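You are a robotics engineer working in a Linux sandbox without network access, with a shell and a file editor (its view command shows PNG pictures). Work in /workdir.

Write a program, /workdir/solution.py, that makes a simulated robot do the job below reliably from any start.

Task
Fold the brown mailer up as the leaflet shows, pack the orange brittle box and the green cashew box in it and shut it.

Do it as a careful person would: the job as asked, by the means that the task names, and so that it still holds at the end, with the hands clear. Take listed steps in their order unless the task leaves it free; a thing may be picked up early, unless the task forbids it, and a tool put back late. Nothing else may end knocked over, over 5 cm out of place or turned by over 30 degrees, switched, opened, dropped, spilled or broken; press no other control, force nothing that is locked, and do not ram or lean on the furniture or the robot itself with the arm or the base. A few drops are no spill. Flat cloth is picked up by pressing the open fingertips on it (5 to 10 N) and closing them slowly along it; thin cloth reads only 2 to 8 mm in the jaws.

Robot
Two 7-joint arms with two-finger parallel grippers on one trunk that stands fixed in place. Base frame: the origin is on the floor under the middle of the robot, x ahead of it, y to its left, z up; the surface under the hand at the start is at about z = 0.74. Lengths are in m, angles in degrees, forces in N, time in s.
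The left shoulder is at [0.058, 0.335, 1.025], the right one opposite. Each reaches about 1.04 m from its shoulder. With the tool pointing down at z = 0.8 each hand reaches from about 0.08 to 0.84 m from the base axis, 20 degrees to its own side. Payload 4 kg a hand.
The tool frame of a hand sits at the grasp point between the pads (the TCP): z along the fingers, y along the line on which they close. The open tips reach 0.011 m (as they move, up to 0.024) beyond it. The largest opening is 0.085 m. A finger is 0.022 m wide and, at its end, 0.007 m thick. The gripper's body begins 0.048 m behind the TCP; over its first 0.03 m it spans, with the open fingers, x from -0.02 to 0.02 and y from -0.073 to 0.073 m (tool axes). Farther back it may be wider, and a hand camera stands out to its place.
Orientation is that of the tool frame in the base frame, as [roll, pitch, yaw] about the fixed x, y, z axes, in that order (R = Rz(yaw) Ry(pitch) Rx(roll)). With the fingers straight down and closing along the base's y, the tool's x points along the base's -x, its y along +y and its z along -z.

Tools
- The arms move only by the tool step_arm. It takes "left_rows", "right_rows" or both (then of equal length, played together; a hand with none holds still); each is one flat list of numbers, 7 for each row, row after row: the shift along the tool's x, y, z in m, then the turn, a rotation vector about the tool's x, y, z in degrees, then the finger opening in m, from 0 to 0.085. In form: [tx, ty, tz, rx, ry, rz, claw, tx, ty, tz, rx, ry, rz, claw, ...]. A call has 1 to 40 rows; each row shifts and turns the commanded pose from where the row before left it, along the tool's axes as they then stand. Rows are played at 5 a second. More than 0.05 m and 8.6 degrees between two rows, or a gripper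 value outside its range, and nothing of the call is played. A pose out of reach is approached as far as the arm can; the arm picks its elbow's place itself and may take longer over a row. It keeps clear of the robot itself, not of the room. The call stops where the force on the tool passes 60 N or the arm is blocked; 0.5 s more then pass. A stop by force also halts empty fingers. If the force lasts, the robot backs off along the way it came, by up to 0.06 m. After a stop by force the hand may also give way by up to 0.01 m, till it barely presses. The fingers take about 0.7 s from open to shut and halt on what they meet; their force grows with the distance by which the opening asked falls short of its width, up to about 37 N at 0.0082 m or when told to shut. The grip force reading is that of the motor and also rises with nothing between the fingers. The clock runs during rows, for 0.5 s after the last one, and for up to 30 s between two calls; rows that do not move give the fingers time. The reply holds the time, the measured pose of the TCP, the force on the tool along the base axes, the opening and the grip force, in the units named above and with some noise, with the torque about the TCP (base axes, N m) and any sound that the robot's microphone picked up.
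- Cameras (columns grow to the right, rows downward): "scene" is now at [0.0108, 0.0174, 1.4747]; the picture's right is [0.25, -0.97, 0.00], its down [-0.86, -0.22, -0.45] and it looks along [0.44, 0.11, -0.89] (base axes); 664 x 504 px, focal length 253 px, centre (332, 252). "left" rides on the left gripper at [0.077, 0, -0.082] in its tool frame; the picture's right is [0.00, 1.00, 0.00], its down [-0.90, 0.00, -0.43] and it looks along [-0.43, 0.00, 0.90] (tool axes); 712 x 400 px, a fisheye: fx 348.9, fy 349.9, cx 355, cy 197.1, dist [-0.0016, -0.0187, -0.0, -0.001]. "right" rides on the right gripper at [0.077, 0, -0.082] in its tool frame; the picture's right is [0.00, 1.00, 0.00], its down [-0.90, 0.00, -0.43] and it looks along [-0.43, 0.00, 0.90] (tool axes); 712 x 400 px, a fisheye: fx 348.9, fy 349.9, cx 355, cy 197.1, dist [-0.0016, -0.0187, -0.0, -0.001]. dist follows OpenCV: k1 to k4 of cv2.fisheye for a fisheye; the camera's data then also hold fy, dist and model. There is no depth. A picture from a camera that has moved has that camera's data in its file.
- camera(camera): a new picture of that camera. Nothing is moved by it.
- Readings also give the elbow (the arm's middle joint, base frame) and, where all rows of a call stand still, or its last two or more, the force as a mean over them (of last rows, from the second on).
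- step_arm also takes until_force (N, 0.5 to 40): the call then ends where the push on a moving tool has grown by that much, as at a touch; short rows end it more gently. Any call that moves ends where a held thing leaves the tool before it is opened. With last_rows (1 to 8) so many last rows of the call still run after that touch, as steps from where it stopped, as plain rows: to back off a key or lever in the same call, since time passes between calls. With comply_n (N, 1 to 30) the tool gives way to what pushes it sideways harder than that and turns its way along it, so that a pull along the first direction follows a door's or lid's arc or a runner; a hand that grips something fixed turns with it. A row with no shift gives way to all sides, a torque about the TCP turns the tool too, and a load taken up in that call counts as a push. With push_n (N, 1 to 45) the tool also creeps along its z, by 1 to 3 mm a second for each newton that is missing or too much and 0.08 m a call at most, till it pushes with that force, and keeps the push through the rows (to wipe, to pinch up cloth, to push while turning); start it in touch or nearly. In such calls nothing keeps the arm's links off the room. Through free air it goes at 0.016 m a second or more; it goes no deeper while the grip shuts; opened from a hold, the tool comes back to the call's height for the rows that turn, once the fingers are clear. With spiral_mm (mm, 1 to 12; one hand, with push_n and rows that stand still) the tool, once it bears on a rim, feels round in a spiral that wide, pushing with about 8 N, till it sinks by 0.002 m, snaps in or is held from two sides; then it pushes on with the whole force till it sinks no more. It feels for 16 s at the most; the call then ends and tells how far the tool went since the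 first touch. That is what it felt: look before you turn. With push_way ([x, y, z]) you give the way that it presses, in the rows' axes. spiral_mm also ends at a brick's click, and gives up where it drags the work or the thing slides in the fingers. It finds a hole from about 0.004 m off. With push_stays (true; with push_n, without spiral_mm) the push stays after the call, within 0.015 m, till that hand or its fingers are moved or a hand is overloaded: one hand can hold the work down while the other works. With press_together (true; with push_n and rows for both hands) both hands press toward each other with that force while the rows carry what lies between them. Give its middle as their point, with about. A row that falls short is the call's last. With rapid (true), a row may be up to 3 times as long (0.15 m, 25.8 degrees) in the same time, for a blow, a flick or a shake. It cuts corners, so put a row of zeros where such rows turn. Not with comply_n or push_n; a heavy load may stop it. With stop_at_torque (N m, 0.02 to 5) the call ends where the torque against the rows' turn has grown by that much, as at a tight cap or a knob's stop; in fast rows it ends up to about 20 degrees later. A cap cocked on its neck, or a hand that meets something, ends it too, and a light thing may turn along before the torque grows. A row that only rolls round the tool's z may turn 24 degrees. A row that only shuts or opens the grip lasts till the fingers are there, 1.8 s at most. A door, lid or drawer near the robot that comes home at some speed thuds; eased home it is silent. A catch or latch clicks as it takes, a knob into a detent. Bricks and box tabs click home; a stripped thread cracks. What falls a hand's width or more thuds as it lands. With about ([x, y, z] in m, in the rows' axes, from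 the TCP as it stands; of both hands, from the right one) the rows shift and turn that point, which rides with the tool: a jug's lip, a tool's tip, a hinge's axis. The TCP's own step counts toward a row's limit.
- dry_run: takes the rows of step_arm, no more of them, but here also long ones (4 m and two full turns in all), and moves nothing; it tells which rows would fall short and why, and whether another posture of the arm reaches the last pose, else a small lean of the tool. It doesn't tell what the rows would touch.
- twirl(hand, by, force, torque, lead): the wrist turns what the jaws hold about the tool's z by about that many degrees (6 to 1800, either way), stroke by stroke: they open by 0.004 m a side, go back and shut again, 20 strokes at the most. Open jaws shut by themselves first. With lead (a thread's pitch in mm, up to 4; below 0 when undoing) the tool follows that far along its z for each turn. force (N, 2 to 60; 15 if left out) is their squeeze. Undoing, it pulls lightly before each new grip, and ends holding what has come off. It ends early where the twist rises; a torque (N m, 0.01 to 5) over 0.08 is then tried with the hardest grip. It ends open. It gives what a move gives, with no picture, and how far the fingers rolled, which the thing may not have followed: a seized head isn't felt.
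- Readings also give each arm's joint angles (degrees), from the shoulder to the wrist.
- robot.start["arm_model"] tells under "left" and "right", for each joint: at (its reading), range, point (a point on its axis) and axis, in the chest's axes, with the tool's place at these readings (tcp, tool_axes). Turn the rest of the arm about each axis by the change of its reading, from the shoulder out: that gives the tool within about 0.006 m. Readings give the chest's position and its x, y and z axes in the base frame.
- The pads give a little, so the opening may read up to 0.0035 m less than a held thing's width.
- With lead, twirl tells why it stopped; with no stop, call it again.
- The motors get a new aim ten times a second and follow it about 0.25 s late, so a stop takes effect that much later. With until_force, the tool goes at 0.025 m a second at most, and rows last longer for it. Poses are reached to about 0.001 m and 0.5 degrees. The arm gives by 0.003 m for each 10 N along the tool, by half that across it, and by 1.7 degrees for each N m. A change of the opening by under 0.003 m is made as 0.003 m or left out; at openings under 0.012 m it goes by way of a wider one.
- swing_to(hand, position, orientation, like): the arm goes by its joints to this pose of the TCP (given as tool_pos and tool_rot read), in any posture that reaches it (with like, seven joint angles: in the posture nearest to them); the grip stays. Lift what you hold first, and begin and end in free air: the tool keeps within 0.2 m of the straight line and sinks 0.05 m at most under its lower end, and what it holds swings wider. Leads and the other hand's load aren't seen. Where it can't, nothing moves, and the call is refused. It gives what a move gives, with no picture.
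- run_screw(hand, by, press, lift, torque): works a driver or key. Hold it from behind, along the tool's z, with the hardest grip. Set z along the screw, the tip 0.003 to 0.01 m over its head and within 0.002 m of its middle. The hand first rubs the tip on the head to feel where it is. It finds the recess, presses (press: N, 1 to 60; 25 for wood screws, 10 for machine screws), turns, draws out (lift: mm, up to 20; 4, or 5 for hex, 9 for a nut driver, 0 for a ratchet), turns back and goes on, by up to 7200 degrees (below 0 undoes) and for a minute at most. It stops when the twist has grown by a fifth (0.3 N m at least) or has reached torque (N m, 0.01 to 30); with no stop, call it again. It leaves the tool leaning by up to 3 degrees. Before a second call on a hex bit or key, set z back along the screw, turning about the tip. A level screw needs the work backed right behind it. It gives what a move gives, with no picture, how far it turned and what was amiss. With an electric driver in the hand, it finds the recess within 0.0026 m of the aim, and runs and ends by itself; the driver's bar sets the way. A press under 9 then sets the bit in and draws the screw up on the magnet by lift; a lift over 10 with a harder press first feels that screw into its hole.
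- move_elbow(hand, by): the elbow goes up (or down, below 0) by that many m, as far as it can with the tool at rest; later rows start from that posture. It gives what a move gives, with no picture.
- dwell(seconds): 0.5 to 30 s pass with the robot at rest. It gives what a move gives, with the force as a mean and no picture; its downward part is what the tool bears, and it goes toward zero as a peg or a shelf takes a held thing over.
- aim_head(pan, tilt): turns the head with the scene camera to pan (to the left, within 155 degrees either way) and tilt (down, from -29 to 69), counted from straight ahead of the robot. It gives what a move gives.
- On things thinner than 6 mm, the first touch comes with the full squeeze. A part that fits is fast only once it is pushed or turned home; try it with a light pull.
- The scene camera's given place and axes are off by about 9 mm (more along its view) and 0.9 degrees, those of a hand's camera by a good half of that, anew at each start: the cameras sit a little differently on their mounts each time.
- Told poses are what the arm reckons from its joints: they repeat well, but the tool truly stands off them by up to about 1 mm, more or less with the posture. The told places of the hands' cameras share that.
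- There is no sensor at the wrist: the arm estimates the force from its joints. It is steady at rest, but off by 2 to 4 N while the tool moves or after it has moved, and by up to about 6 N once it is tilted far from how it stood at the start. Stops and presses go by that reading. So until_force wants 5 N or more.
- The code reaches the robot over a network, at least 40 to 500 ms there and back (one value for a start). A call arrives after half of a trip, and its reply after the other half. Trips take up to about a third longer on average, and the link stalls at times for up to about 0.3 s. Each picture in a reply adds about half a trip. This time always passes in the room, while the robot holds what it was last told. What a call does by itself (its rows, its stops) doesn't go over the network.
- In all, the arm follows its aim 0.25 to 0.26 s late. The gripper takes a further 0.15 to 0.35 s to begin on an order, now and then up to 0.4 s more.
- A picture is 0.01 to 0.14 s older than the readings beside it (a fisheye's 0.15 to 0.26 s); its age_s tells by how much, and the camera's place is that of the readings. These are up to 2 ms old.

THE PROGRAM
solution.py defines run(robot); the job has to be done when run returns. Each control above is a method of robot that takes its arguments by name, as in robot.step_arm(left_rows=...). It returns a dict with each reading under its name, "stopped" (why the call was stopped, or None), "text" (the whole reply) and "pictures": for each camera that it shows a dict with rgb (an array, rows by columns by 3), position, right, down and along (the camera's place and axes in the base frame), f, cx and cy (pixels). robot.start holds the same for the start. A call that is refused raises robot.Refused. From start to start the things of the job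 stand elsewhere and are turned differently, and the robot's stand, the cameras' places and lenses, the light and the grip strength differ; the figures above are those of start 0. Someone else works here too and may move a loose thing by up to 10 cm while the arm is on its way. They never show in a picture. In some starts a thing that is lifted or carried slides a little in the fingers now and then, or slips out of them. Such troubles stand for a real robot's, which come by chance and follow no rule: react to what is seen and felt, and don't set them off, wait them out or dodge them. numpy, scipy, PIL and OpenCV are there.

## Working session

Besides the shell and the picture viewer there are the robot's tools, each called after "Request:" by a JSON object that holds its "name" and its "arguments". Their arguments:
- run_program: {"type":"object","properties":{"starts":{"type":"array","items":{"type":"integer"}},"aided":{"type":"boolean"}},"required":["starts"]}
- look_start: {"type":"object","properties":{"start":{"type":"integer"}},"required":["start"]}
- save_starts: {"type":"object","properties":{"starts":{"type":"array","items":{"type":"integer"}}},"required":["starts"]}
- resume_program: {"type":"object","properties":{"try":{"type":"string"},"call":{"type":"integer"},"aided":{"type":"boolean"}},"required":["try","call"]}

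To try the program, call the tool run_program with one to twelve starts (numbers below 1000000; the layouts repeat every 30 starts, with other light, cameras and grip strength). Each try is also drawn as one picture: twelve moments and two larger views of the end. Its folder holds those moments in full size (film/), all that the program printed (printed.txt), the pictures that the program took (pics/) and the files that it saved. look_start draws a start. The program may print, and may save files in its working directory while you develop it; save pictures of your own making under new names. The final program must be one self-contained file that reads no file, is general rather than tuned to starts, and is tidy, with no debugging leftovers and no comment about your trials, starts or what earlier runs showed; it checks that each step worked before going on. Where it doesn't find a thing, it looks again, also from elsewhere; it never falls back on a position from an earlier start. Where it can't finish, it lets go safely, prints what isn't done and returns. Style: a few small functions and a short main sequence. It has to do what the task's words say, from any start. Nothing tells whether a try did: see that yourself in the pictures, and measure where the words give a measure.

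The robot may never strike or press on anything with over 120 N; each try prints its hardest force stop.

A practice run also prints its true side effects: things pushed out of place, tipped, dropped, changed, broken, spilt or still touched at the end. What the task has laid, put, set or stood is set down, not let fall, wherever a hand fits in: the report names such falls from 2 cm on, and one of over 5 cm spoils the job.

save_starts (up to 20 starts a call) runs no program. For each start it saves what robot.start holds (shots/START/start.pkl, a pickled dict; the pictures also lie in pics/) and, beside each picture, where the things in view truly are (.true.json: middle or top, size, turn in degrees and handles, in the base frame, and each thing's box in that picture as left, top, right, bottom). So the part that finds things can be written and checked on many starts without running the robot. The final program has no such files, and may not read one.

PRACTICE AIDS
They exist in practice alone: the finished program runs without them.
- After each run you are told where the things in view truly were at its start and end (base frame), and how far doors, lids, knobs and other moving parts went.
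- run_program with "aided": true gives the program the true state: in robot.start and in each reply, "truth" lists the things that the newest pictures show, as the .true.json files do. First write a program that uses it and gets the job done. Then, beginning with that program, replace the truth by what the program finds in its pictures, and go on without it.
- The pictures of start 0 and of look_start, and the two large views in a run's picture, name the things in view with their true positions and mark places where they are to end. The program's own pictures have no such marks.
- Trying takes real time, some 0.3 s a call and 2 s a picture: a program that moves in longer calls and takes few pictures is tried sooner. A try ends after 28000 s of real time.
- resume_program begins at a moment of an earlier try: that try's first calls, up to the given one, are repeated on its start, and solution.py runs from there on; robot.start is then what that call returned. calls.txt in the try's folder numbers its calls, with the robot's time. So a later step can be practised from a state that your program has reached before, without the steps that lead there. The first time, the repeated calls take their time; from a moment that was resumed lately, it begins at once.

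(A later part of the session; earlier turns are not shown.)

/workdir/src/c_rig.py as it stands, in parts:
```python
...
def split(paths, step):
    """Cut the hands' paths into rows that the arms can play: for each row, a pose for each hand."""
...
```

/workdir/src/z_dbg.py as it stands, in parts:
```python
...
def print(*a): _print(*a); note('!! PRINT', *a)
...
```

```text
truly, at the end (base frame, m): brown mailer left wall top middle [0.438, -0.123, 0.805], turned to 88.5 degrees (shut 90.0, open 0.0); brown mailer right wall top middle [0.442, -0.323, 0.804], turned to 91.0 degrees (shut 90.0, open 0.0); brown mailer left outer wall middle [0.438, -0.119, 0.773], turned to 89.6 degrees (shut 90.0, open 0.0); brown mailer left lid wing middle [0.438, -0.132, 0.779], turned to 92.9 degrees (shut 90.0, open 0.0); brown mailer left inner wall middle [0.438, -0.127, 0.774], turned to 90.8 degrees (shut 90.0, open 0.0); brown mailer right outer wall middle [0.442, -0.326, 0.773], turned to 89.6 degrees (shut 90.0, open 0.0); brown mailer right lid wing middle [0.442, -0.314, 0.779], turned to 91.3 degrees (shut 90.0, open 0.0); brown mailer right inner wall middle [0.442, -0.319, 0.773], turned to 88.4 degrees (shut 90.0, open 0.0); brown mailer lid middle [0.44, -0.223, 0.802], turned to 91.0 degrees (shut 90.0, open 0.0); brown mailer front wall middle [0.378, -0.224, 0.773], turned to 89.2 degrees (shut 90.0, open 0.0); brown mailer tuck flap middle [0.381, -0.224, 0.772], turned to 88.6 degrees (shut 90.0, open 0.0); brown mailer back wall middle [0.501, -0.222, 0.773], turned to 91.2 degrees (shut 90.0, open 0.0); leaflet middle [0.664, 0.306, 0.873], turned -90.0 degrees
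truly, parts that move: brown mailer back wall turns from 90 (shut) to 0 (open) degrees: -0 at the start, -0 to 138.4 on the way, 91.2 at the end; brown mailer right back ear turns from 90 (shut) to 0 (open) degrees: 0 at the start, -6.2 to 146.9 on the way, 89.6 at the end; brown mailer lid turns from 90 (shut) to 0 (open) degrees: -0 at the start, -5.7 to 91 on the way, 91 at the end; brown mailer right lid wing turns from 90 (shut) to 0 (open) degrees: 0 at the start, 0 to 154.3 on the way, 91.3 at the end; brown mailer right outer wall turns from 90 (shut) to 0 (open) degrees: 0 at the start, -3.7 to 90.5 on the way, 89.6 at the end; brown mailer right wall top turns from 90 (shut) to 0 (open) degrees: 0 at the start, -0.2 to 94.1 on the way, 91 at the end; brown mailer left back ear turns from 90 (shut) to 0 (open) degrees: 0 at the start, -5.8 to 146.5 on the way, 89.6 at the end; brown mailer left inner wall turns from 90 (shut) to 0 (open) degrees: 0 at the start, 0 to 134.3 on the way, 90.8 at the end
The mailer is folded, packed and shut.

start 50: the program ran to its end; ended at 805 s after 303 calls; force stops 0; side effects: none; picture: runs/066_start50/film.png
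truly, at the start (base frame, m): brown mailer middle [0.446, -0.065, 0.741], turned -95.0 degrees; orange brittle box middle [0.608, 0.258, 0.749], turned 172.0 degrees; brown mailer inside top [0.45, -0.065, 0.743], turned -95.0 degrees; green cashew box middle [0.468, 0.327, 0.75], turned -175.0 degrees; brown mailer back wall middle [0.539, -0.073, 0.741], turned to -0.0 degrees (shut 90.0, open 0.0); brown mailer right back ear middle [0.526, -0.2, 0.741], turned to 0.0 degrees (shut 90.0, open 0.0); brown mailer lid middle [0.63, -0.081, 0.741], turned to -0.0 degrees (shut 90.0, open 0.0); brown mailer right lid wing middle [0.62, -0.196, 0.741], turned to 0.0 degrees (shut 90.0, open 0.0); brown mailer right outer wall middle [0.434, -0.2, 0.741], turned to 0.0 degrees (shut 90.0, open 0.0); brown mailer left back ear middle [0.548, 0.054, 0.741], turned to 0.0 degrees (shut 90.0, open 0.0); brown mailer right wall top middle [0.431, -0.234, 0.741], turned to 0.0 degrees (shut 90.0, open 0.0); brown mailer left lid wing middle [0.641, 0.034, 0.741], turned to 0.0 degrees (shut 90.0, open 0.0); brown mailer tuck flap middle [0.717, -0.089, 0.741], turned to -0.0 degrees (shut 90.0, open 0.0); brown mailer front wall middle [0.353, -0.057, 0.741], turned to 0.0 degrees (shut 90.0, open 0.0); brown mailer left outer wall middle [0.458, 0.069, 0.741], turned to 0.0 degrees (shut 90.0, open 0.0); brown mailer right inner wall middle [0.428, -0.268, 0.741], turned to 0.0 degrees (shut 90.0, open 0.0)
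truly, at the end (base frame, m): brown mailer left wall top middle [0.435, -0.122, 0.804], turned to 92.8 degrees (shut 90.0, open 0.0); brown mailer right wall top middle [0.435, -0.322, 0.804], turned to 91.3 degrees (shut 90.0, open 0.0); brown mailer left outer wall middle [0.435, -0.118, 0.773], turned to 89.6 degrees (shut 90.0, open 0.0); brown mailer left lid wing middle [0.435, -0.131, 0.78], turned to 92.3 degrees (shut 90.0, open 0.0); brown mailer left inner wall middle [0.435, -0.125, 0.773], turned to 86.5 degrees (shut 90.0, open 0.0); brown mailer right outer wall middle [0.435, -0.325, 0.773], turned to 89.6 degrees (shut 90.0, open 0.0); brown mailer right lid wing middle [0.435, -0.313, 0.78], turned to 91.2 degrees (shut 90.0, open 0.0); brown mailer right inner wall middle [0.435, -0.318, 0.773], turned to 88.1 degrees (shut 90.0, open 0.0); brown mailer lid middle [0.435, -0.222, 0.803], turned to 90.2 degrees (shut 90.0, open 0.0); brown mailer tuck flap middle [0.376, -0.222, 0.773], turned to 89.4 degrees (shut 90.0, open 0.0); brown mailer front wall middle [0.373, -0.222, 0.773], turned to 89.2 degrees (shut 90.0, open 0.0); brown mailer back wall middle [0.496, -0.222, 0.773], turned to 91.2 degrees (shut 90.0, open 0.0)
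truly, parts that move: brown mailer back wall turns from 90 (shut) to 0 (open) degrees: -0 at the start, -0 to 139.2 on the way, 91.2 at the end; brown mailer right back ear turns from 90 (shut) to 0 (open) degrees: 0 at the start, -8.1 to 147.9 on the way, 89.6 at the end; brown mailer lid turns from 90 (shut) to 0 (open) degrees: -0 at the start, -4.9 to 90.2 on the way, 90.2 at the end; brown mailer right lid wing turns from 90 (shut) to 0 (open) degrees: 0 at the start, 0 to 153.5 on the way, 91.2 at the end; brown mailer right outer wall turns from 90 (shut) to 0 (open) degrees: 0 at the start, -4.1 to 90.4 on the way, 89.6 at the end; brown mailer left back ear turns from 90 (shut) to 0 (open) degrees: 0 at the start, -6.8 to 147 on the way, 89.6 at the end; brown mailer right wall top turns from 90 (shut) to 0 (open) degrees: 0 at the start, -0.1 to 94.3 on the way, 91.3 at the end; brown mailer left lid wing turns from 90 (shut) to 0 (open) degrees: 0 at the start, -0.7 to 155.3 on the way, 92.3 at the end
The mailer is folded, packed and shut.

start 55: the program ran to its end; ended at 757 s after 315 calls; force stops 0; side effects: none; picture: runs/066_start55/film.png
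truly, at the start (base frame, m): brown mailer middle [0.461, -0.058, 0.741], turned -84.0 degrees; orange brittle box middle [0.376, 0.356, 0.749], turned 136.0 degrees; brown mailer inside top [0.465, -0.057, 0.743], turned -84.0 degrees; green cashew box middle [0.51, 0.39, 0.75], turned -80.0 degrees; brown mailer back wall middle [0.554, -0.048, 0.741], turned to -0.0 degrees (shut 90.0, open 0.0); brown mailer right back ear middle [0.565, -0.175, 0.741], turned to 0.0 degrees (shut 90.0, open 0.0); brown mailer right outer wall middle [0.475, -0.192, 0.741], turned to 0.0 degrees (shut 90.0, open 0.0); brown mailer lid middle [0.644, -0.039, 0.741], turned to -0.0 degrees (shut 90.0, open 0.0); brown mailer right wall top middle [0.478, -0.227, 0.741], turned to 0.0 degrees (shut 90.0, open 0.0); brown mailer right lid wing middle [0.657, -0.153, 0.741], turned to 0.0 degrees (shut 90.0, open 0.0); brown mailer right inner wall middle [0.482, -0.261, 0.741], turned to 0.0 degrees (shut 90.0, open 0.0); brown mailer front wall middle [0.369, -0.067, 0.741], turned to 0.0 degrees (shut 90.0, open 0.0); brown mailer right front ear middle [0.383, -0.194, 0.741], turned to -0.0 degrees (shut 90.0, open 0.0); brown mailer left back ear middle [0.539, 0.078, 0.741], turned to 0.0 degrees (shut 90.0, open 0.0); brown mailer left outer wall middle [0.447, 0.077, 0.741], turned to 0.0 degrees (shut 90.0, open 0.0); brown mailer left lid wing middle [0.634, 0.076, 0.741], turned to 0.0 degrees (shut 90.0, open 0.0)
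truly, at the end (base frame, m): brown mailer left wall top middle [0.437, -0.122, 0.805], turned to 89.6 degrees (shut 90.0, open 0.0); brown mailer right wall top middle [0.43, -0.323, 0.804], turned to 90.9 degrees (shut 90.0, open 0.0); brown mailer left outer wall middle [0.437, -0.119, 0.773], turned to 89.6 degrees (shut 90.0, open 0.0); brown mailer right outer wall middle [0.43, -0.326, 0.773], turned to 89.6 degrees (shut 90.0, open 0.0); brown mailer left lid wing middle [0.437, -0.131, 0.779], turned to 91.8 degrees (shut 90.0, open 0.0); brown mailer right lid wing middle [0.43, -0.314, 0.779], turned to 91.1 degrees (shut 90.0, open 0.0); brown mailer left inner wall middle [0.437, -0.126, 0.774], turned to 89.8 degrees (shut 90.0, open 0.0); brown mailer right inner wall middle [0.43, -0.319, 0.773], turned to 88.5 degrees (shut 90.0, open 0.0); brown mailer lid middle [0.434, -0.223, 0.802], turned to 91.0 degrees (shut 90.0, open 0.0); brown mailer front wall middle [0.371, -0.22, 0.773], turned to 89.2 degrees (shut 90.0, open 0.0); brown mailer tuck flap middle [0.374, -0.22, 0.772], turned to 88.6 degrees (shut 90.0, open 0.0); brown mailer back wall middle [0.494, -0.225, 0.773], turned to 91.2 degrees (shut 90.0, open 0.0)
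truly, parts that move: brown mailer back wall turns from 90 (shut) to 0 (open) degrees: -0 at the start, -0 to 139.4 on the way, 91.2 at the end; brown mailer right back ear turns from 90 (shut) to 0 (open) degrees: 0 at the start, -8.6 to 147.2 on the way, 89.6 at the end; brown mailer right outer wall turns from 90 (shut) to 0 (open) degrees: 0 at the start, -3.8 to 90.4 on the way, 89.6 at the end; brown mailer lid turns from 90 (shut) to 0 (open) degrees: -0 at the start, -5.9 to 91 on the way, 91 at the end; brown mailer right wall top turns from 90 (shut) to 0 (open) degrees: 0 at the start, -0.1 to 93.9 on the way, 90.9 at the end; brown mailer right lid wing turns from 90 (shut) to 0 (open) degrees: 0 at the start, 0 to 154.1 on the way, 91.1 at the end; brown mailer right inner wall turns from 90 (shut) to 0 (open) degrees: 0 at the start, 0 to 110.8 on the way, 88.5 at the end; brown mailer front wall turns from 90 (shut) to 0 (open) degrees: 0 at the start, 0 to 137.6 on the way, 89.2 at the end
orange box: the left hand does not hold the orange box any more
failed: orange box
The mailer is folded, packed and shut.

start 57: the program ran to its end; ended at 846 s after 294 calls; force stops 0; side effects: none; picture: runs/066_start57/film.png
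truly, at the start (base frame, m): brown mailer middle [0.396, -0.061, 0.741], turned -109.0 degrees; orange brittle box middle [0.301, 0.207, 0.749], turned -33.0 degrees; brown mailer inside top [0.4, -0.062, 0.743], turned -109.0 degrees; green cashew box middle [0.513, 0.31, 0.75], turned -116.0 degrees; leaflet middle [0.674, 0.28, 0.873], turned -91.0 degrees; brown mailer left inner wall middle [0.463, 0.132, 0.741], turned to 0.0 degrees (shut 90.0, open 0.0); brown mailer back wall middle [0.484, -0.091, 0.741], turned to -0.0 degrees (shut 90.0, open 0.0); brown mailer right back ear middle [0.441, -0.211, 0.741], turned to 0.0 degrees (shut 90.0, open 0.0); brown mailer lid middle [0.571, -0.121, 0.741], turned to -0.0 degrees (shut 90.0, open 0.0); brown mailer right outer wall middle [0.352, -0.188, 0.741], turned to 0.0 degrees (shut 90.0, open 0.0); brown mailer left wall top middle [0.452, 0.1, 0.741], turned to 0.0 degrees (shut 90.0, open 0.0); brown mailer right lid wing middle [0.534, -0.23, 0.741], turned to 0.0 degrees (shut 90.0, open 0.0); brown mailer right wall top middle [0.341, -0.221, 0.741], turned to 0.0 degrees (shut 90.0, open 0.0); brown mailer left back ear middle [0.525, 0.03, 0.741], turned to 0.0 degrees (shut 90.0, open 0.0); brown mailer front wall middle [0.309, -0.031, 0.741], turned to 0.0 degrees (shut 90.0, open 0.0); brown mailer left outer wall middle [0.44, 0.067, 0.741], turned to 0.0 degrees (shut 90.0, open 0.0)
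truly, at the end (base frame, m): brown mailer left wall top middle [0.433, -0.124, 0.805], turned to 89.3 degrees (shut 90.0, open 0.0); brown mailer right wall top middle [0.442, -0.325, 0.804], turned to 90.7 degrees (shut 90.0, open 0.0); brown mailer left outer wall middle [0.433, -0.121, 0.773], turned to 89.6 degrees (shut 90.0, open 0.0); brown mailer right outer wall middle [0.442, -0.328, 0.773], turned to 89.6 degrees (shut 90.0, open 0.0); brown mailer left lid wing middle [0.434, -0.133, 0.779], turned to 91.0 degrees (shut 90.0, open 0.0); brown mailer left inner wall middle [0.433, -0.128, 0.774], turned to 90.0 degrees (shut 90.0, open 0.0); brown mailer right lid wing middle [0.441, -0.316, 0.779], turned to 91.9 degrees (shut 90.0, open 0.0); brown mailer right inner wall middle [0.441, -0.321, 0.773], turned to 88.7 degrees (shut 90.0, open 0.0); brown mailer lid middle [0.438, -0.225, 0.802], turned to 91.0 degrees (shut 90.0, open 0.0); brown mailer front wall middle [0.375, -0.227, 0.773], turned to 89.2 degrees (shut 90.0, open 0.0); brown mailer tuck flap middle [0.378, -0.227, 0.772], turned to 88.6 degrees (shut 90.0, open 0.0); brown mailer back wall middle [0.498, -0.222, 0.773], turned to 91.2 degrees (shut 90.0, open 0.0); leaflet middle [0.674, 0.28, 0.873], turned -91.0 degrees
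truly, parts that move: brown mailer left inner wall turns from 90 (shut) to 0 (open) degrees: 0 at the start, 0 to 133.3 on the way, 90 at the end; brown mailer back wall turns from 90 (shut) to 0 (open) degrees: -0 at the start, -0 to 138.6 on the way, 91.2 at the end; brown mailer right back ear turns from 90 (shut) to 0 (open) degrees: 0 at the start, -6.7 to 144.2 on the way, 89.6 at the end; brown mailer lid turns from 90 (shut) to 0 (open) degrees: -0 at the start, -5.3 to 91 on the way, 91 at the end; brown mailer right outer wall turns from 90 (shut) to 0 (open) degrees: 0 at the start, -3.7 to 90.5 on the way, 89.6 at the end; brown mailer left wall top turns from 90 (shut) to 0 (open) degrees: 0 at the start, 0 to 91.1 on the way, 89.3 at the end; brown mailer right lid wing turns from 90 (shut) to 0 (open) degrees: 0 at the start, 0 to 155.5 on the way, 91.9 at the end; brown mailer right wall top turns from 90 (shut) to 0 (open) degrees: 0 at the start, -0.2 to 94.2 on the way, 90.7 at the end
The mailer is folded, packed and shut.

start 58: the program ran to its end; ended at 725 s after 298 calls; force stops 0; side effects: none; picture: runs/066_start58/film.png
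truly, at the start (base frame, m): brown mailer middle [0.34, -0.126, 0.741], turned -106.0 degrees; orange brittle box middle [0.352, 0.246, 0.749], turned -84.0 degrees; brown mailer inside top [0.344, -0.127, 0.743], turned -106.0 degrees; green cashew box middle [0.453, 0.195, 0.75], turned 153.0 degrees; leaflet middle [0.679, 0.276, 0.873], turned -91.0 degrees; brown mailer lid middle [0.518, -0.176, 0.741], turned to -0.0 degrees (shut 90.0, open 0.0); brown mailer left lid wing middle [0.55, -0.065, 0.741], turned to 0.0 degrees (shut 90.0, open 0.0); brown mailer back wall middle [0.43, -0.151, 0.741], turned to -0.0 degrees (shut 90.0, open 0.0); brown mailer tuck flap middle [0.602, -0.2, 0.741], turned to -0.0 degrees (shut 90.0, open 0.0); brown mailer left back ear middle [0.463, -0.028, 0.741], turned to 0.0 degrees (shut 90.0, open 0.0); brown mailer right lid wing middle [0.487, -0.287, 0.741], turned to 0.0 degrees (shut 90.0, open 0.0); brown mailer right back ear middle [0.394, -0.273, 0.741], turned to 0.0 degrees (shut 90.0, open 0.0); brown mailer left inner wall middle [0.396, 0.071, 0.741], turned to 0.0 degrees (shut 90.0, open 0.0); brown mailer left outer wall middle [0.377, 0.004, 0.741], turned to 0.0 degrees (shut 90.0, open 0.0); brown mailer left wall top middle [0.386, 0.038, 0.741], turned to 0.0 degrees (shut 90.0, open 0.0); brown mailer right outer wall middle [0.303, -0.256, 0.741], turned to 0.0 degrees (shut 90.0, open 0.0)
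truly, at the end (base frame, m): brown mailer left wall top middle [0.438, -0.121, 0.804], turned to 91.2 degrees (shut 90.0, open 0.0); brown mailer right wall top middle [0.43, -0.321, 0.804], turned to 90.8 degrees (shut 90.0, open 0.0); brown mailer left outer wall middle [0.438, -0.117, 0.773], turned to 89.6 degrees (shut 90.0, open 0.0); brown mailer left lid wing middle [0.438, -0.129, 0.779], turned to 91.2 degrees (shut 90.0, open 0.0); brown mailer right outer wall middle [0.429, -0.324, 0.773], turned to 89.6 degrees (shut 90.0, open 0.0); brown mailer left inner wall middle [0.438, -0.125, 0.773], turned to 88.1 degrees (shut 90.0, open 0.0); brown mailer right lid wing middle [0.43, -0.313, 0.779], turned to 89.4 degrees (shut 90.0, open 0.0); brown mailer right inner wall middle [0.43, -0.317, 0.773], turned to 88.5 degrees (shut 90.0, open 0.0); brown mailer lid middle [0.434, -0.221, 0.802], turned to 91.1 degrees (shut 90.0, open 0.0); brown mailer front wall middle [0.372, -0.218, 0.773], turned to 89.3 degrees (shut 90.0, open 0.0); brown mailer tuck flap middle [0.375, -0.218, 0.772], turned to 88.5 degrees (shut 90.0, open 0.0); brown mailer back wall middle [0.494, -0.223, 0.773], turned to 91.1 degrees (shut 90.0, open 0.0); leaflet middle [0.679, 0.276, 0.873], turned -91.0 degrees
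truly, parts that move: brown mailer lid turns from 90 (shut) to 0 (open) degrees: -0 at the start, -3.5 to 91.1 on the way, 91.1 at the end; brown mailer left lid wing turns from 90 (shut) to 0 (open) degrees: 0 at the start, -0.1 to 153.3 on the way, 91.2 at the end; brown mailer back wall turns from 90 (shut) to 0 (open) degrees: -0 at the start, -0 to 138.5 on the way, 91.1 at the end; brown mailer tuck flap turns from 90 (shut) to 0 (open) degrees: -0 at the start, -0 to 130.4 on the way, 88.5 at the end; brown mailer left back ear turns from 90 (shut) to 0 (open) degrees: 0 at the start, -6 to 145.4 on the way, 89.6 at the end; brown mailer right lid wing turns from 90 (shut) to 0 (open) degrees: 0 at the start, 0 to 153.9 on the way, 89.4 at the end; brown mailer right back ear turns from 90 (shut) to 0 (open) degrees: 0 at the start, -6.4 to 148.6 on the way, 89.6 at the end; brown mailer left inner wall turns from 90 (shut) to 0 (open) degrees: 0 at the start, 0 to 132.3 on the way, 88.1 at the end
The mailer is folded, packed and shut.
```

```bash
cd /workdir; cp -r src keep/src_066; ./sm 10 200 | grep -vE "^END|PRINT The mailer|ELB0.39"; python3 - <<'P'
import glob,re,collections,numpy as np
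# largest force seen at call ends, per function
F=collections.defaultdict(list)
for d in glob.glob('runs/066*')+glob.glob('runs/065*'):
    step=''
    for l in open(d+'/log.txt'):
        if l.startswith('=='): step=l[3:].split(' (')[0]
        m=re.findall(r' f(-?\d+),(-?\d+),(-?\d+)',l)
        if m: F[step.rstrip('+')].append(max(np.linalg.norm(np.array(x,float)) for x in m))
print({k:round(max(v)) for k,v in F.items()})
P
awk '/== orange box/,/== green box/' runs/066_start55/log.txt | cut -c1-150 | grep -v "fit brown" | head -24
```

```text
##### /workdir/runs/066_start43: The mailer is folded, packed and shut.|
##### /workdir/runs/066_start44: The mailer is folded, packed and shut.|
1 get_ready L-527,102,326 f2,0,-0 R-48,62,326 f-0,0,-0 ELB0.41 | M-148,17 y-32.8
##### /workdir/runs/066_start45: The mailer is folded, packed and shut.|
##### /workdir/runs/066_start46: The mailer is folded, packed and shut.|
1 get_ready L-511,17,326 f0,0,-0 R-113,-6,326 f0,-1,-2 ELB0.45 | M-149,-105 y6.1
##### /workdir/runs/066_start47: The mailer is folded, packed and shut.|
##### /workdir/runs/066_start49: The mailer is folded, packed and shut.|
1 get_ready L-542,65,326 f-0,0,-2 R-112,-5,326 f2,1,-2 ELB0.45 | M-185,-71 y-23.3
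##### /workdir/runs/066_start50: The mailer is folded, packed and shut.|
##### /workdir/runs/066_start55: orange box: the left hand does not hold the orange box any more|failed: orange box|The mailer is folded, packed and shut.|
1 get_ready L-515,13,326 f2,-2,-1 R-124,84,325 f-0,1,1 ELB0.44 | M-172,11 y5.9
!! PRINT orange box: the left hand does not hold the orange box any more
!! FAILED orange box
!! PRINT failed: orange box
##### /workdir/runs/066_start57: The mailer is folded, packed and shut.|
##### /workdir/runs/066_start58: The mailer is folded, packed and shut.|
{'': 6, 'blank measured': 5, 'back wall lifted': 34, 'back wall': 38, 'front wall lifted': 37, 'front wall': 34, 'right ears': 18, 'left ears': 29, 'right side lifted': 17, 'right side wall': 47, 'left side lifted': 33, 'left side wall': 39, 'orange box': 8, 'green box': 6, 'tuck flap': 8, 'right wing': 12, 'left wing': 18, 'lid tucked in': 24, 'lid pressed home': 9}
== orange box (resume at call 196, t=457.5)
    fit orange [197] share 0.98 err 3,2 y0.7  0.0s
198 pick L-580,-69,57 w69 f2,-1,-1 R186,-23,140 f1,1,0 e31 | M-1,-0 y-0.2
    fit orange [199] share 0.75 err -1,0 y-0.4  0.0s
200 pick L-577,-65,55 w69 f1,0,-0 R186,-23,140 f1,1,0 e31 | M-1,-0 y-0.2
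201 pick L-577,-65,4 w69 f0,-3,-0 R186,-23,140 f1,1,0 e32 | M-1,-0 y-0.2
202 pick L-577,-64,1 w43 f1,-1,-2 R186,-23,140 f1,1,0 e32 | M-1,-0 y-0.2
203 carry L-264,-15,44 w40 f-1,-1,-2 R186,-23,140 f-0,1,0 STOP stopped in row 20 (left hand): the held thing left the tool; the commanded pose is now 
204 carry L-265,-15,45 w40 f0,-0,-2 R187,-22,140 f-0,2,-1 e22 | M-1,-0 y-0.2
!! PRINT orange box: the left hand does not hold the orange box any more
205 let_go L-265,-15,118 w52 f1,-1,-2 R187,-21,140 f0,2,-1 e24 | M-1,-0 y-0.2
206 let_go L-265,-15,117 w52 f1,-2,-1 R199,-21,210 f-2,1,-0 e24 | M-1,-0 y-0.2
207 park L-183,-26,140 f0,-1,-1 R187,-22,140 f-0,0,0 e24 | M-1,-0 y-0.2
211 raise_elbow.move_elbow L-183,-27,140 f1,-2,-0 R187,-22,140 f-0,0,0 e22 | M-1,-1 y-0.3
!! FAILED orange box
!! PRINT failed: orange box
== orange box+ (resume at call 211, t=483.0)
    fit orange [212] share 0.97 err -1,0 y0.4  0.0s
213 pick L-296,-20,61 w69 f1,-2,-1 R187,-22,140 f0,2,0 e21 | M-1,-1 y-0.3
    fit orange [214] share 0.90 err -0,-1 y0.2  0.0s
215 pick L-296,-20,58 w69 f-0,-1,-2 R187,-22,140 f0,2,0 e21 | M-1,-1 y-0.3
216 pick L-296,-19,6 w69 f1,-3,0 R187,-22,140 f0,2,0 e19 | M-1,-1 y-0.3
217 pick L-295,-19,4 w43 f2,-0,1 R187,-22,140 f0,2,0 e19 | M-1,-1 y-0.3
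218 carry L-265,-15,45 w43 f0,1,-2 R187,-22,140 f0,2,0 e20 | M-1,-1 y-0.3 orange@-265,-15,50 y91
```

View /workdir/runs/066_start55/film.png

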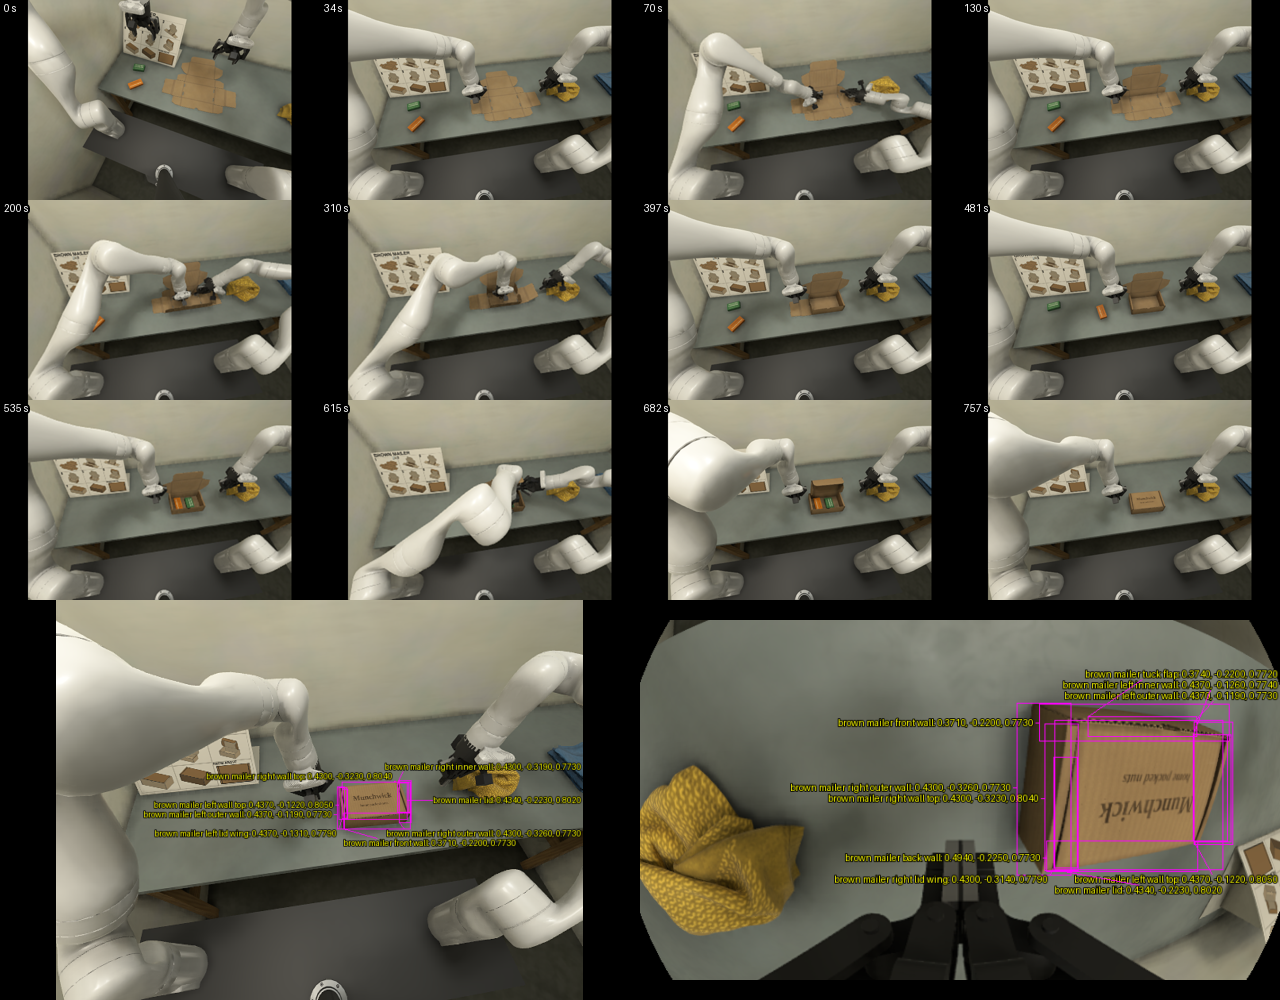

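```bash
cd /workdir && cat build.sh && ./build.sh && wc solution.py && diff -r src keep/src_066 && echo same && sed -n 1,330p solution.py
```

```text
#!/bin/bash
# ./build.sh            final
# ./build.sh dbg [LAST|-] [RUNDIR FIRST]
cd /workdir
cat src/[a-y]_*.py > solution.py
if [ "$1" = dbg ]; then
  cat src/z_dbg.py >> solution.py
  python3 - "$2" "$3" "$4" >> solution.py <<'P'
import sys,pickle
last,run,first=sys.argv[1:4]
print('LAST =',repr(last if last not in ('','-') else None)); print('FIRST =',repr(first or None))
if first:
    s=pickle.load(open(f'runs/{run}/states.pkl','rb'))[first]; print('STATE =',repr(s)); print('resume at call',s['call'],file=sys.stderr)
P
fi
python3 smoke.py | tail -3
The mailer is folded, packed and shut.
smoke ok 194
  958  5803 43762 solution.py
same
"""Fold the mailer, pack the two small boxes in it and shut it.

Places on the mailer are (u, v, z) in mm: u to the right, v toward the lid, z up from the table.
"""
import re
from collections import namedtuple
from contextlib import suppress
from functools import partial

import cv2
import numpy as np
from scipy import ndimage
from scipy.optimize import least_squares
from scipy.spatial.transform import Rotation as Rot

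TABLE = 0.740
CARD = 2.7
CARTONS = {'orange': (95, 45, 18), 'green': (80, 50, 20)}
DOWN = np.diag([-1.0, 1.0, -1.0])


class Trouble(Exception):
    """A step did not work."""


# ---------------------------------------------------------------- geometry

def rot(axis, deg):
    return Rot.from_euler(axis, deg, degrees=True).as_matrix()


def cs(deg):
    return np.cos(np.radians(deg)), np.sin(np.radians(deg))


def reach(w):
    """How far the fingertips stand beyond the TCP at the opening w (both in m)."""
    return 0.011 + np.sqrt(0.0575 ** 2 - (w / 2 - 0.0057) ** 2) - 0.044


def tool(cam, to=0, lean=0):
    """Fingers down with the camera toward the bearing `cam`; the wrist leans by `lean` toward the bearing `to`."""
    return rot('z', to) @ rot('y', lean) @ rot('z', cam - to + 180) @ DOWN


class Frame:
    """A place and a turn on the table."""

    def __init__(self, x, y, yaw):
        self.o, self.yaw, self.R = np.array([x, y, TABLE]), yaw, rot('z', yaw)

    def point(self, p):
        return self.o + np.asarray(p, float) @ self.R.T / 1000

    def local(self, point):
        return (point - self.o) @ self.R * 1000

    def turn_to(self, other):
        return (other.yaw - self.yaw + 180) % 360 - 180

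    def near(self, other, mm, degrees):
        return np.linalg.norm(self.local(other.o)) < mm and abs(self.turn_to(other)) < degrees

    def pose(self, tip, R, w=0.0, side=0):
        """The tool's pose with its tip (side 0) or one pad's tip (side 1 or -1) at `tip`."""
        R = self.R @ R
        return self.point(tip) - R @ [0, side * w / 2, reach(w)], R, w


# ---------------------------------------------------------------- the mailer's blank

def blank_panels():
    """For each panel: its parent, a point and the direction of its crease, and its outline."""
    def both_halves(half):
        return half + [(-u, v) for u, v in half[::-1]]
    panels = {
        'base': (None, None, None, both_halves([(103.3, -61.5), (103.3, 61.5)])),
        'front': ('base', (0, -61.5), (-1, 0), both_halves([(100, -61.5), (100, -124.4)])),
        'back': ('base', (0, 61.5), (1, 0), both_halves([(100, 61.5), (100, 124.5)])),
        'lid': ('back', (0, 124.5), (1, 0), both_halves([(92.5, 124.5), (92.5, 244)])),
        'flap': ('lid', (0, 244), (1, 0), both_halves([(87.5, 244), (87.5, 287), (81, 296.5), (71, 301)])),
    }
    ear = [(100, 64.5), (155, 64.5), (157.4, 69), (157.4, 107), (133, 120.4), (100, 123)]
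    inner = [(173.1, 59.3), (234.6, 56), (234.6, 45), (237, 41.5), (237, 23), (234.6, 18.5)]
    for side, s in (('right', 1), ('left', -1)):
        for name, parent, outline in (
                ('back ear', 'back', ear),
                ('front ear', 'front', [(u, -v) for u, v in ear]),
                ('wing', 'lid', [(91.8, 127.5), (99, 128.2), (110, 133.4), (120, 141.5), (128, 150), (138, 164),
                                 (146, 178), (146, 218.7), (91.8, 238.3)]),
                ('outer', 'base', [(103.3, -62.5), (166.2, -63), (166.2, 63), (103.3, 62.5)]),
                ('top', side + ' outer', [(166.2, -60), (173.1, -60), (173.1, 60), (166.2, 60)]),
                ('inner', side + ' top', inner + [(u, -v) for u, v in inner[::-1]])):
            panels[f'{side} {name}'] = (parent, (s * outline[0][0], 0), (0, -s), [(s * u, v) for u, v in outline])
    return panels


PANELS = blank_panels()


def placements(angles):
    """The turn and shift that take each panel's middle plane from the flat blank to its folded place."""
    placed = {'base': (np.eye(3), np.array([0, 0, CARD / 2]))}
    for name, (parent, point, axis, _) in PANELS.items():
        if parent:
            Q = cv2.Rodrigues(np.radians(angles.get(name, 0)) * np.array([*axis, 0.0]))[0]
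            (R, t), point = placed[parent], np.array([*point, 0.0])
            placed[name] = R @ Q, R @ (point - Q @ point) + t
    return placed


def spot(panel, u, v, angles, face=-1):
    """Place and normal of the outside (face -1) or inside (face 1) of a panel at (u, v) of the flat blank."""
    R, t = placements(angles)[panel]
    return R @ [u, v, face * CARD / 2] + t, face * R[:, 2]


def rim_points(outline, low, high, pitch):
    """Points along an outline, once at each of two heights."""
    corners = np.array(outline, float)
    points = np.vstack([np.linspace(a, b, int(np.linalg.norm(b - a) / pitch) + 1, endpoint=False)
                        for a, b in zip(corners, np.roll(corners, -1, 0))])
    return np.array([np.c_[points, np.full(len(points), z)] for z in (low, high)])


RIMS = {name: rim_points(panel[3], -CARD / 2, CARD / 2, 5) for name, panel in PANELS.items()}


def mailer_shape(frame, angles):
    """The rims of both faces of every panel, in the base frame."""
    return [frame.point(RIMS[name] @ R.T + t) for name, (R, t) in placements(angles).items()]


def carton_shape(colour, floor=0.0):
    """Like mailer_shape, for the small box of that colour lying at the height `floor`."""
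    length, width, height = CARTONS[colour]
    corners = np.array([(1, -1), (1, 1), (-1, 1), (-1, -1)]) * [length / 2, width / 2]
    rims = rim_points(corners, floor, floor + height, 3)
    return lambda frame, angles: [frame.point(rims)]


# ---------------------------------------------------------------- vision

class View:
    """A picture, with the colours of its pixels counted from the table's."""

    def __init__(self, name, picture, mounts):
        self.name, self.data, self.mounts = name, picture, mounts
        self.axes = np.array([picture[key] for key in ('right', 'down', 'along')])
        rgb = cv2.GaussianBlur(picture['rgb'].astype(np.float32), (0, 0), 0.7) + 6
        tint = np.log(rgb[..., :2] / rgb[..., 2:])
        top = table_grid(0.32, 0.75, -0.55, 0.4, 0.01)
        seen = self.sample(tint, top)[self.sample(rgb[..., 1], top) > 50]
        table = np.median(seen[seen[:, 0] < np.percentile(seen[:, 0], 20) + 0.15], 0)
        red, green = (tint - table.astype(np.float32)).transpose(2, 0, 1)
        dark = (rgb.max(2) < 0.4 * np.median(self.sample(rgb[..., 0], top))).astype(np.uint8)
        self.size, self.clear = red.shape, 1 - cv2.dilate(cv2.erode(dark, np.ones((5, 5))), np.ones((15, 15)))
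        self.colours = {'brown': np.clip((red - 0.1) / 0.3, 0, 1) * (red < 1.0),
                        'orange': without_print(np.clip((red - green - 0.33) / 0.14, 0, 1)),
                        'green': without_print(np.clip((green - red - 0.06) / 0.14, 0, 1))}

    def project(self, points):
        """Pixels of base-frame points. The mount corrects the told pose: the camera's shift and turn, the arm's shift."""
        mount, c = self.mounts[self.name], self.data
        turn = cv2.Rodrigues(np.radians(mount[3:6]))[0]
        p = (points - c['position'] - np.r_[mount[6:], 0] / 1000) @ (turn @ self.axes).T + mount[:3] / 1000
        r = np.hypot(p[..., 0], p[..., 1]) + 1e-9
        angle = np.arctan2(r, p[..., 2])
        if c.get('model') == 'fisheye':
            angle = np.minimum(angle, 1.4)
            radius = angle * np.polyval([*c['dist'][::-1], 1], angle ** 2)
        else:
            radius = np.tan(np.minimum(angle, 1.4))
        return p[..., :2] * (radius / r)[..., None] * [c['f'], c.get('fy', c['f'])] + [c['cx'], c['cy']]

    def sample(self, image, points):
        return lookup(image, self.project(points))

    def silhouette(self, outlines):
        mask = np.zeros(self.size, np.uint8)
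        for faces in outlines:
            for face in self.project(faces):
                cv2.fillPoly(mask, [np.round(face * 16).astype(np.int32)], 1, shift=4)
        return mask.astype(np.float32)

    def outline(self, outlines):
        """The rim points that stand against the background: their numbers, pixels and outward normals."""
        pixels = [self.project(faces) for faces in outlines]
        normals = []
        for faces in pixels:
            rim = faces.mean(0)
            along = np.roll(rim, -1, 0) - np.roll(rim, 1, 0)
            n = along[:, ::-1] * [1, -1] / (np.linalg.norm(along, axis=1, keepdims=True) + 1e-9)
            normals.append(n * np.sign((n * (rim - rim.mean(0))).sum()))
        pixels, normals = np.concatenate(pixels, 1), np.vstack(normals)
        face = ((pixels[1] - pixels[0]) * normals).sum(1) > 0
        number = np.arange(len(face)) + face * len(face)
        pixels = pixels.reshape(-1, 2)[number]
        beyond = pixels[:, None] + normals[:, None] * np.c_[[2, 3.5, 5]]
        free = lookup(self.clear - self.silhouette(outlines), beyond).min(1) > 0.9
        return number[free], pixels[free], normals[free]

    def edges(self, colour, pixels, normals, span):
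        """How far along each normal the colour ends, within `span` pixels; NaN where no such edge shows."""
        steps = np.arange(-span - 2.5, span + 3)
        profile = lookup(self.colours[colour], pixels[:, None] + normals[:, None] * steps[:, None], np.nan)
        windows = np.lib.stride_tricks.sliding_window_view(profile, 6, axis=1)
        drop = np.nan_to_num(windows @ [1, 1, 1, -1, -1, -1] / 3)
        best = np.argmax(drop - 0.2 * np.abs(np.arange(-span, span + 1)) / span, 1)
        window = windows[np.arange(len(best)), best]
        level = (window - window[:, 5:]) / np.maximum(window[:, :1] - window[:, 5:], 0.1)
        return np.where(drop[np.arange(len(best)), best] > 0.45, best - span + np.clip(level, 0, 1).sum(1) - 3, np.nan)


def without_print(colour):
    """A colour's map with the holes filled that lettering leaves in it."""
    return np.maximum(colour, ndimage.binary_erosion(ndimage.binary_fill_holes(colour > 0.5), iterations=2))


def lookup(image, pixels, outside=0):
    pixels = pixels.astype(np.float32)
    if not pixels.size:
        return np.zeros(pixels.shape[:-1], np.float32)
    return cv2.remap(image, pixels[..., 0], pixels[..., 1], cv2.INTER_LINEAR, borderValue=outside)


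def table_grid(x0, x1, y0, y1, pitch, z=0.0):
    x, y = np.meshgrid(np.arange(x0, x1, pitch), np.arange(y0, y1, pitch), indexing='ij')
    return np.dstack([x, y, np.full(x.shape, TABLE + z)])


def search(view, colour, shape, frame, angles, turns, height=0.0):
    """The place and turn at which the shape's silhouette best covers its colour, anywhere on the table."""
    pitch = 0.005
    grid = table_grid(-0.2, 1.3, -0.85, 0.65, pitch, height / 1000)
    seen = view.sample(2 * view.colours[colour] - 1, grid)
    spectrum, half = np.fft.rfft2(seen), np.array(seen.shape) // 2
    best = (-np.inf, frame)
    for turn in turns:
        cover = view.sample(view.silhouette(shape(Frame(*frame.o[:2], frame.yaw + turn), angles)), grid)
        score = np.fft.fftshift(np.fft.irfft2(spectrum * np.fft.rfft2(cover).conj(), seen.shape))
        shift = np.unravel_index(score.argmax(), score.shape) - half
        if score.max() > best[0]:
            best = score.max(), Frame(*(frame.o[:2] + shift * pitch), frame.yaw + turn)
    return best[1]


def fit(views, colour, shape, frame, angles, calibrate=False):
    """Fit the place, the turn and the fold angles to the colour's edges, and on request the cameras' mounts.

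    Gives the share of the outline that was found, the frame and the angles.
    """
    cameras = sorted({view.name for view in views}) if calibrate else []
    prior = np.r_[frame.o[:2] * 1000, frame.yaw, list(angles.values()), np.zeros(8 * len(cameras))]
    spread = np.r_[100, 100, 30, np.full(len(angles), 2.0), np.tile([3, 3, 3, 0.4, 0.4, 0.4, 0.3, 0.3], len(cameras))]

    def unpack(x):
        views[0].mounts.update(zip(cameras, x[3 + len(angles):].reshape(-1, 8)))
        return Frame(x[0] / 1000, x[1] / 1000, x[2]), dict(zip(angles, x[3:]))

    def misfit(x, matches, scale):
        points = np.concatenate(shape(*unpack(x)), 1).reshape(-1, 3)
        gaps = np.concatenate([((view.project(points[number]) - target) * normals).sum(1)
                               for view, number, target, normals in matches])
        return np.r_[gaps / (1 + (gaps / scale) ** 2) ** 0.25, (x - prior) / spread]

    x = prior.copy()
    for span in (16, 12, 8, 5, 3, 3):
        outlines, matches, offsets = shape(*unpack(x)), [], []
        for view in views:
            number, pixels, normals = view.outline(outlines)
            offset = view.edges(colour, pixels, normals, span)
            found = ~np.isnan(offset)
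            matches.append((view, number[found], (pixels + normals * offset[:, None])[found], normals[found]))
            offsets += list(offset)
        x = least_squares(misfit, x, args=(matches, span / 6), x_scale=spread, max_nfev=6).x
    return np.nansum(np.clip(2 - np.abs(offsets) / 1.7, 0, 1)) / max(len(offsets), 30), *unpack(x)


# ---------------------------------------------------------------- motion

# Where the mailer lies for the front and back walls, for the right side wall, and for the rest.
WORK, SIDE, TRAY = Frame(0.45, -0.23, -90), Frame(0.487, -0.22, -90), Frame(0.435, -0.22, -90)
PARK = Frame(0.46, -0.225, -90)


def between(a, b, t):
    """The pose at the share t of the way from a to b."""
    turn = Rot.from_matrix(a[1].T @ b[1]).as_rotvec()
    return a[0] + t * (b[0] - a[0]), a[1] @ Rot.from_rotvec(t * turn).as_matrix(), a[2] + t * (b[2] - a[2])


def apart(a, b):
    """The distance (m) and the angle (degrees) between two poses."""
    return np.array([np.linalg.norm(b[0] - a[0]), np.degrees(Rot.from_matrix(a[1].T @ b[1]).magnitude())])


def split(paths, step):
    """Cut the hands' paths into rows that the arms can play: for each row, a pose for each hand."""
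    rows = [{hand: hand.aim for hand in paths}]
    for i in range(max(map(len, paths.values()))):
        legs = {hand: (rows[-1][hand], path[min(i, len(path) - 1)]) for hand, path in paths.items()}
        count = max(int(np.ceil((apart(*leg) / [step, 8.4]).max())) for leg in legs.values())
        for t in np.linspace(0, 1, max(count, 1) + 1)[1:]:
            rows.append({hand: between(*leg, t) for hand, leg in legs.items()})
    return rows[1:]


class Hand:
    """One hand. Places (mm) and bearings are given as for the right hand; the left hand mirrors them."""

    def __init__(self, rig, name, sign):
        self.rig, self.name, self.sign = rig, name, sign
        self.aim = self.measured()

    def read(self, what):
        return np.array(self.rig.last[f'{self.name}_{what}'])

    def measured(self):
        return self.read('tool_pos'), rot('xyz', self.read('tool_rot')), min(float(self.read('width')), 0.085)

    def tip(self):
        """Where the fingertips are on the mailer."""
        p, R, w = self.measured()
        return self.rig.box.local(p + R[:, 2] * reach(w))

    def at(self, tip, cam=270, to=0, lean=0, w=0, side=0, spin=0, frame=None):
        """The pose with the tip at `tip`; see tool and Frame.pose. `spin` then turns it about the u axis."""
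        if self.sign < 0:
            cam, to = 180 - cam, 180 - to
```

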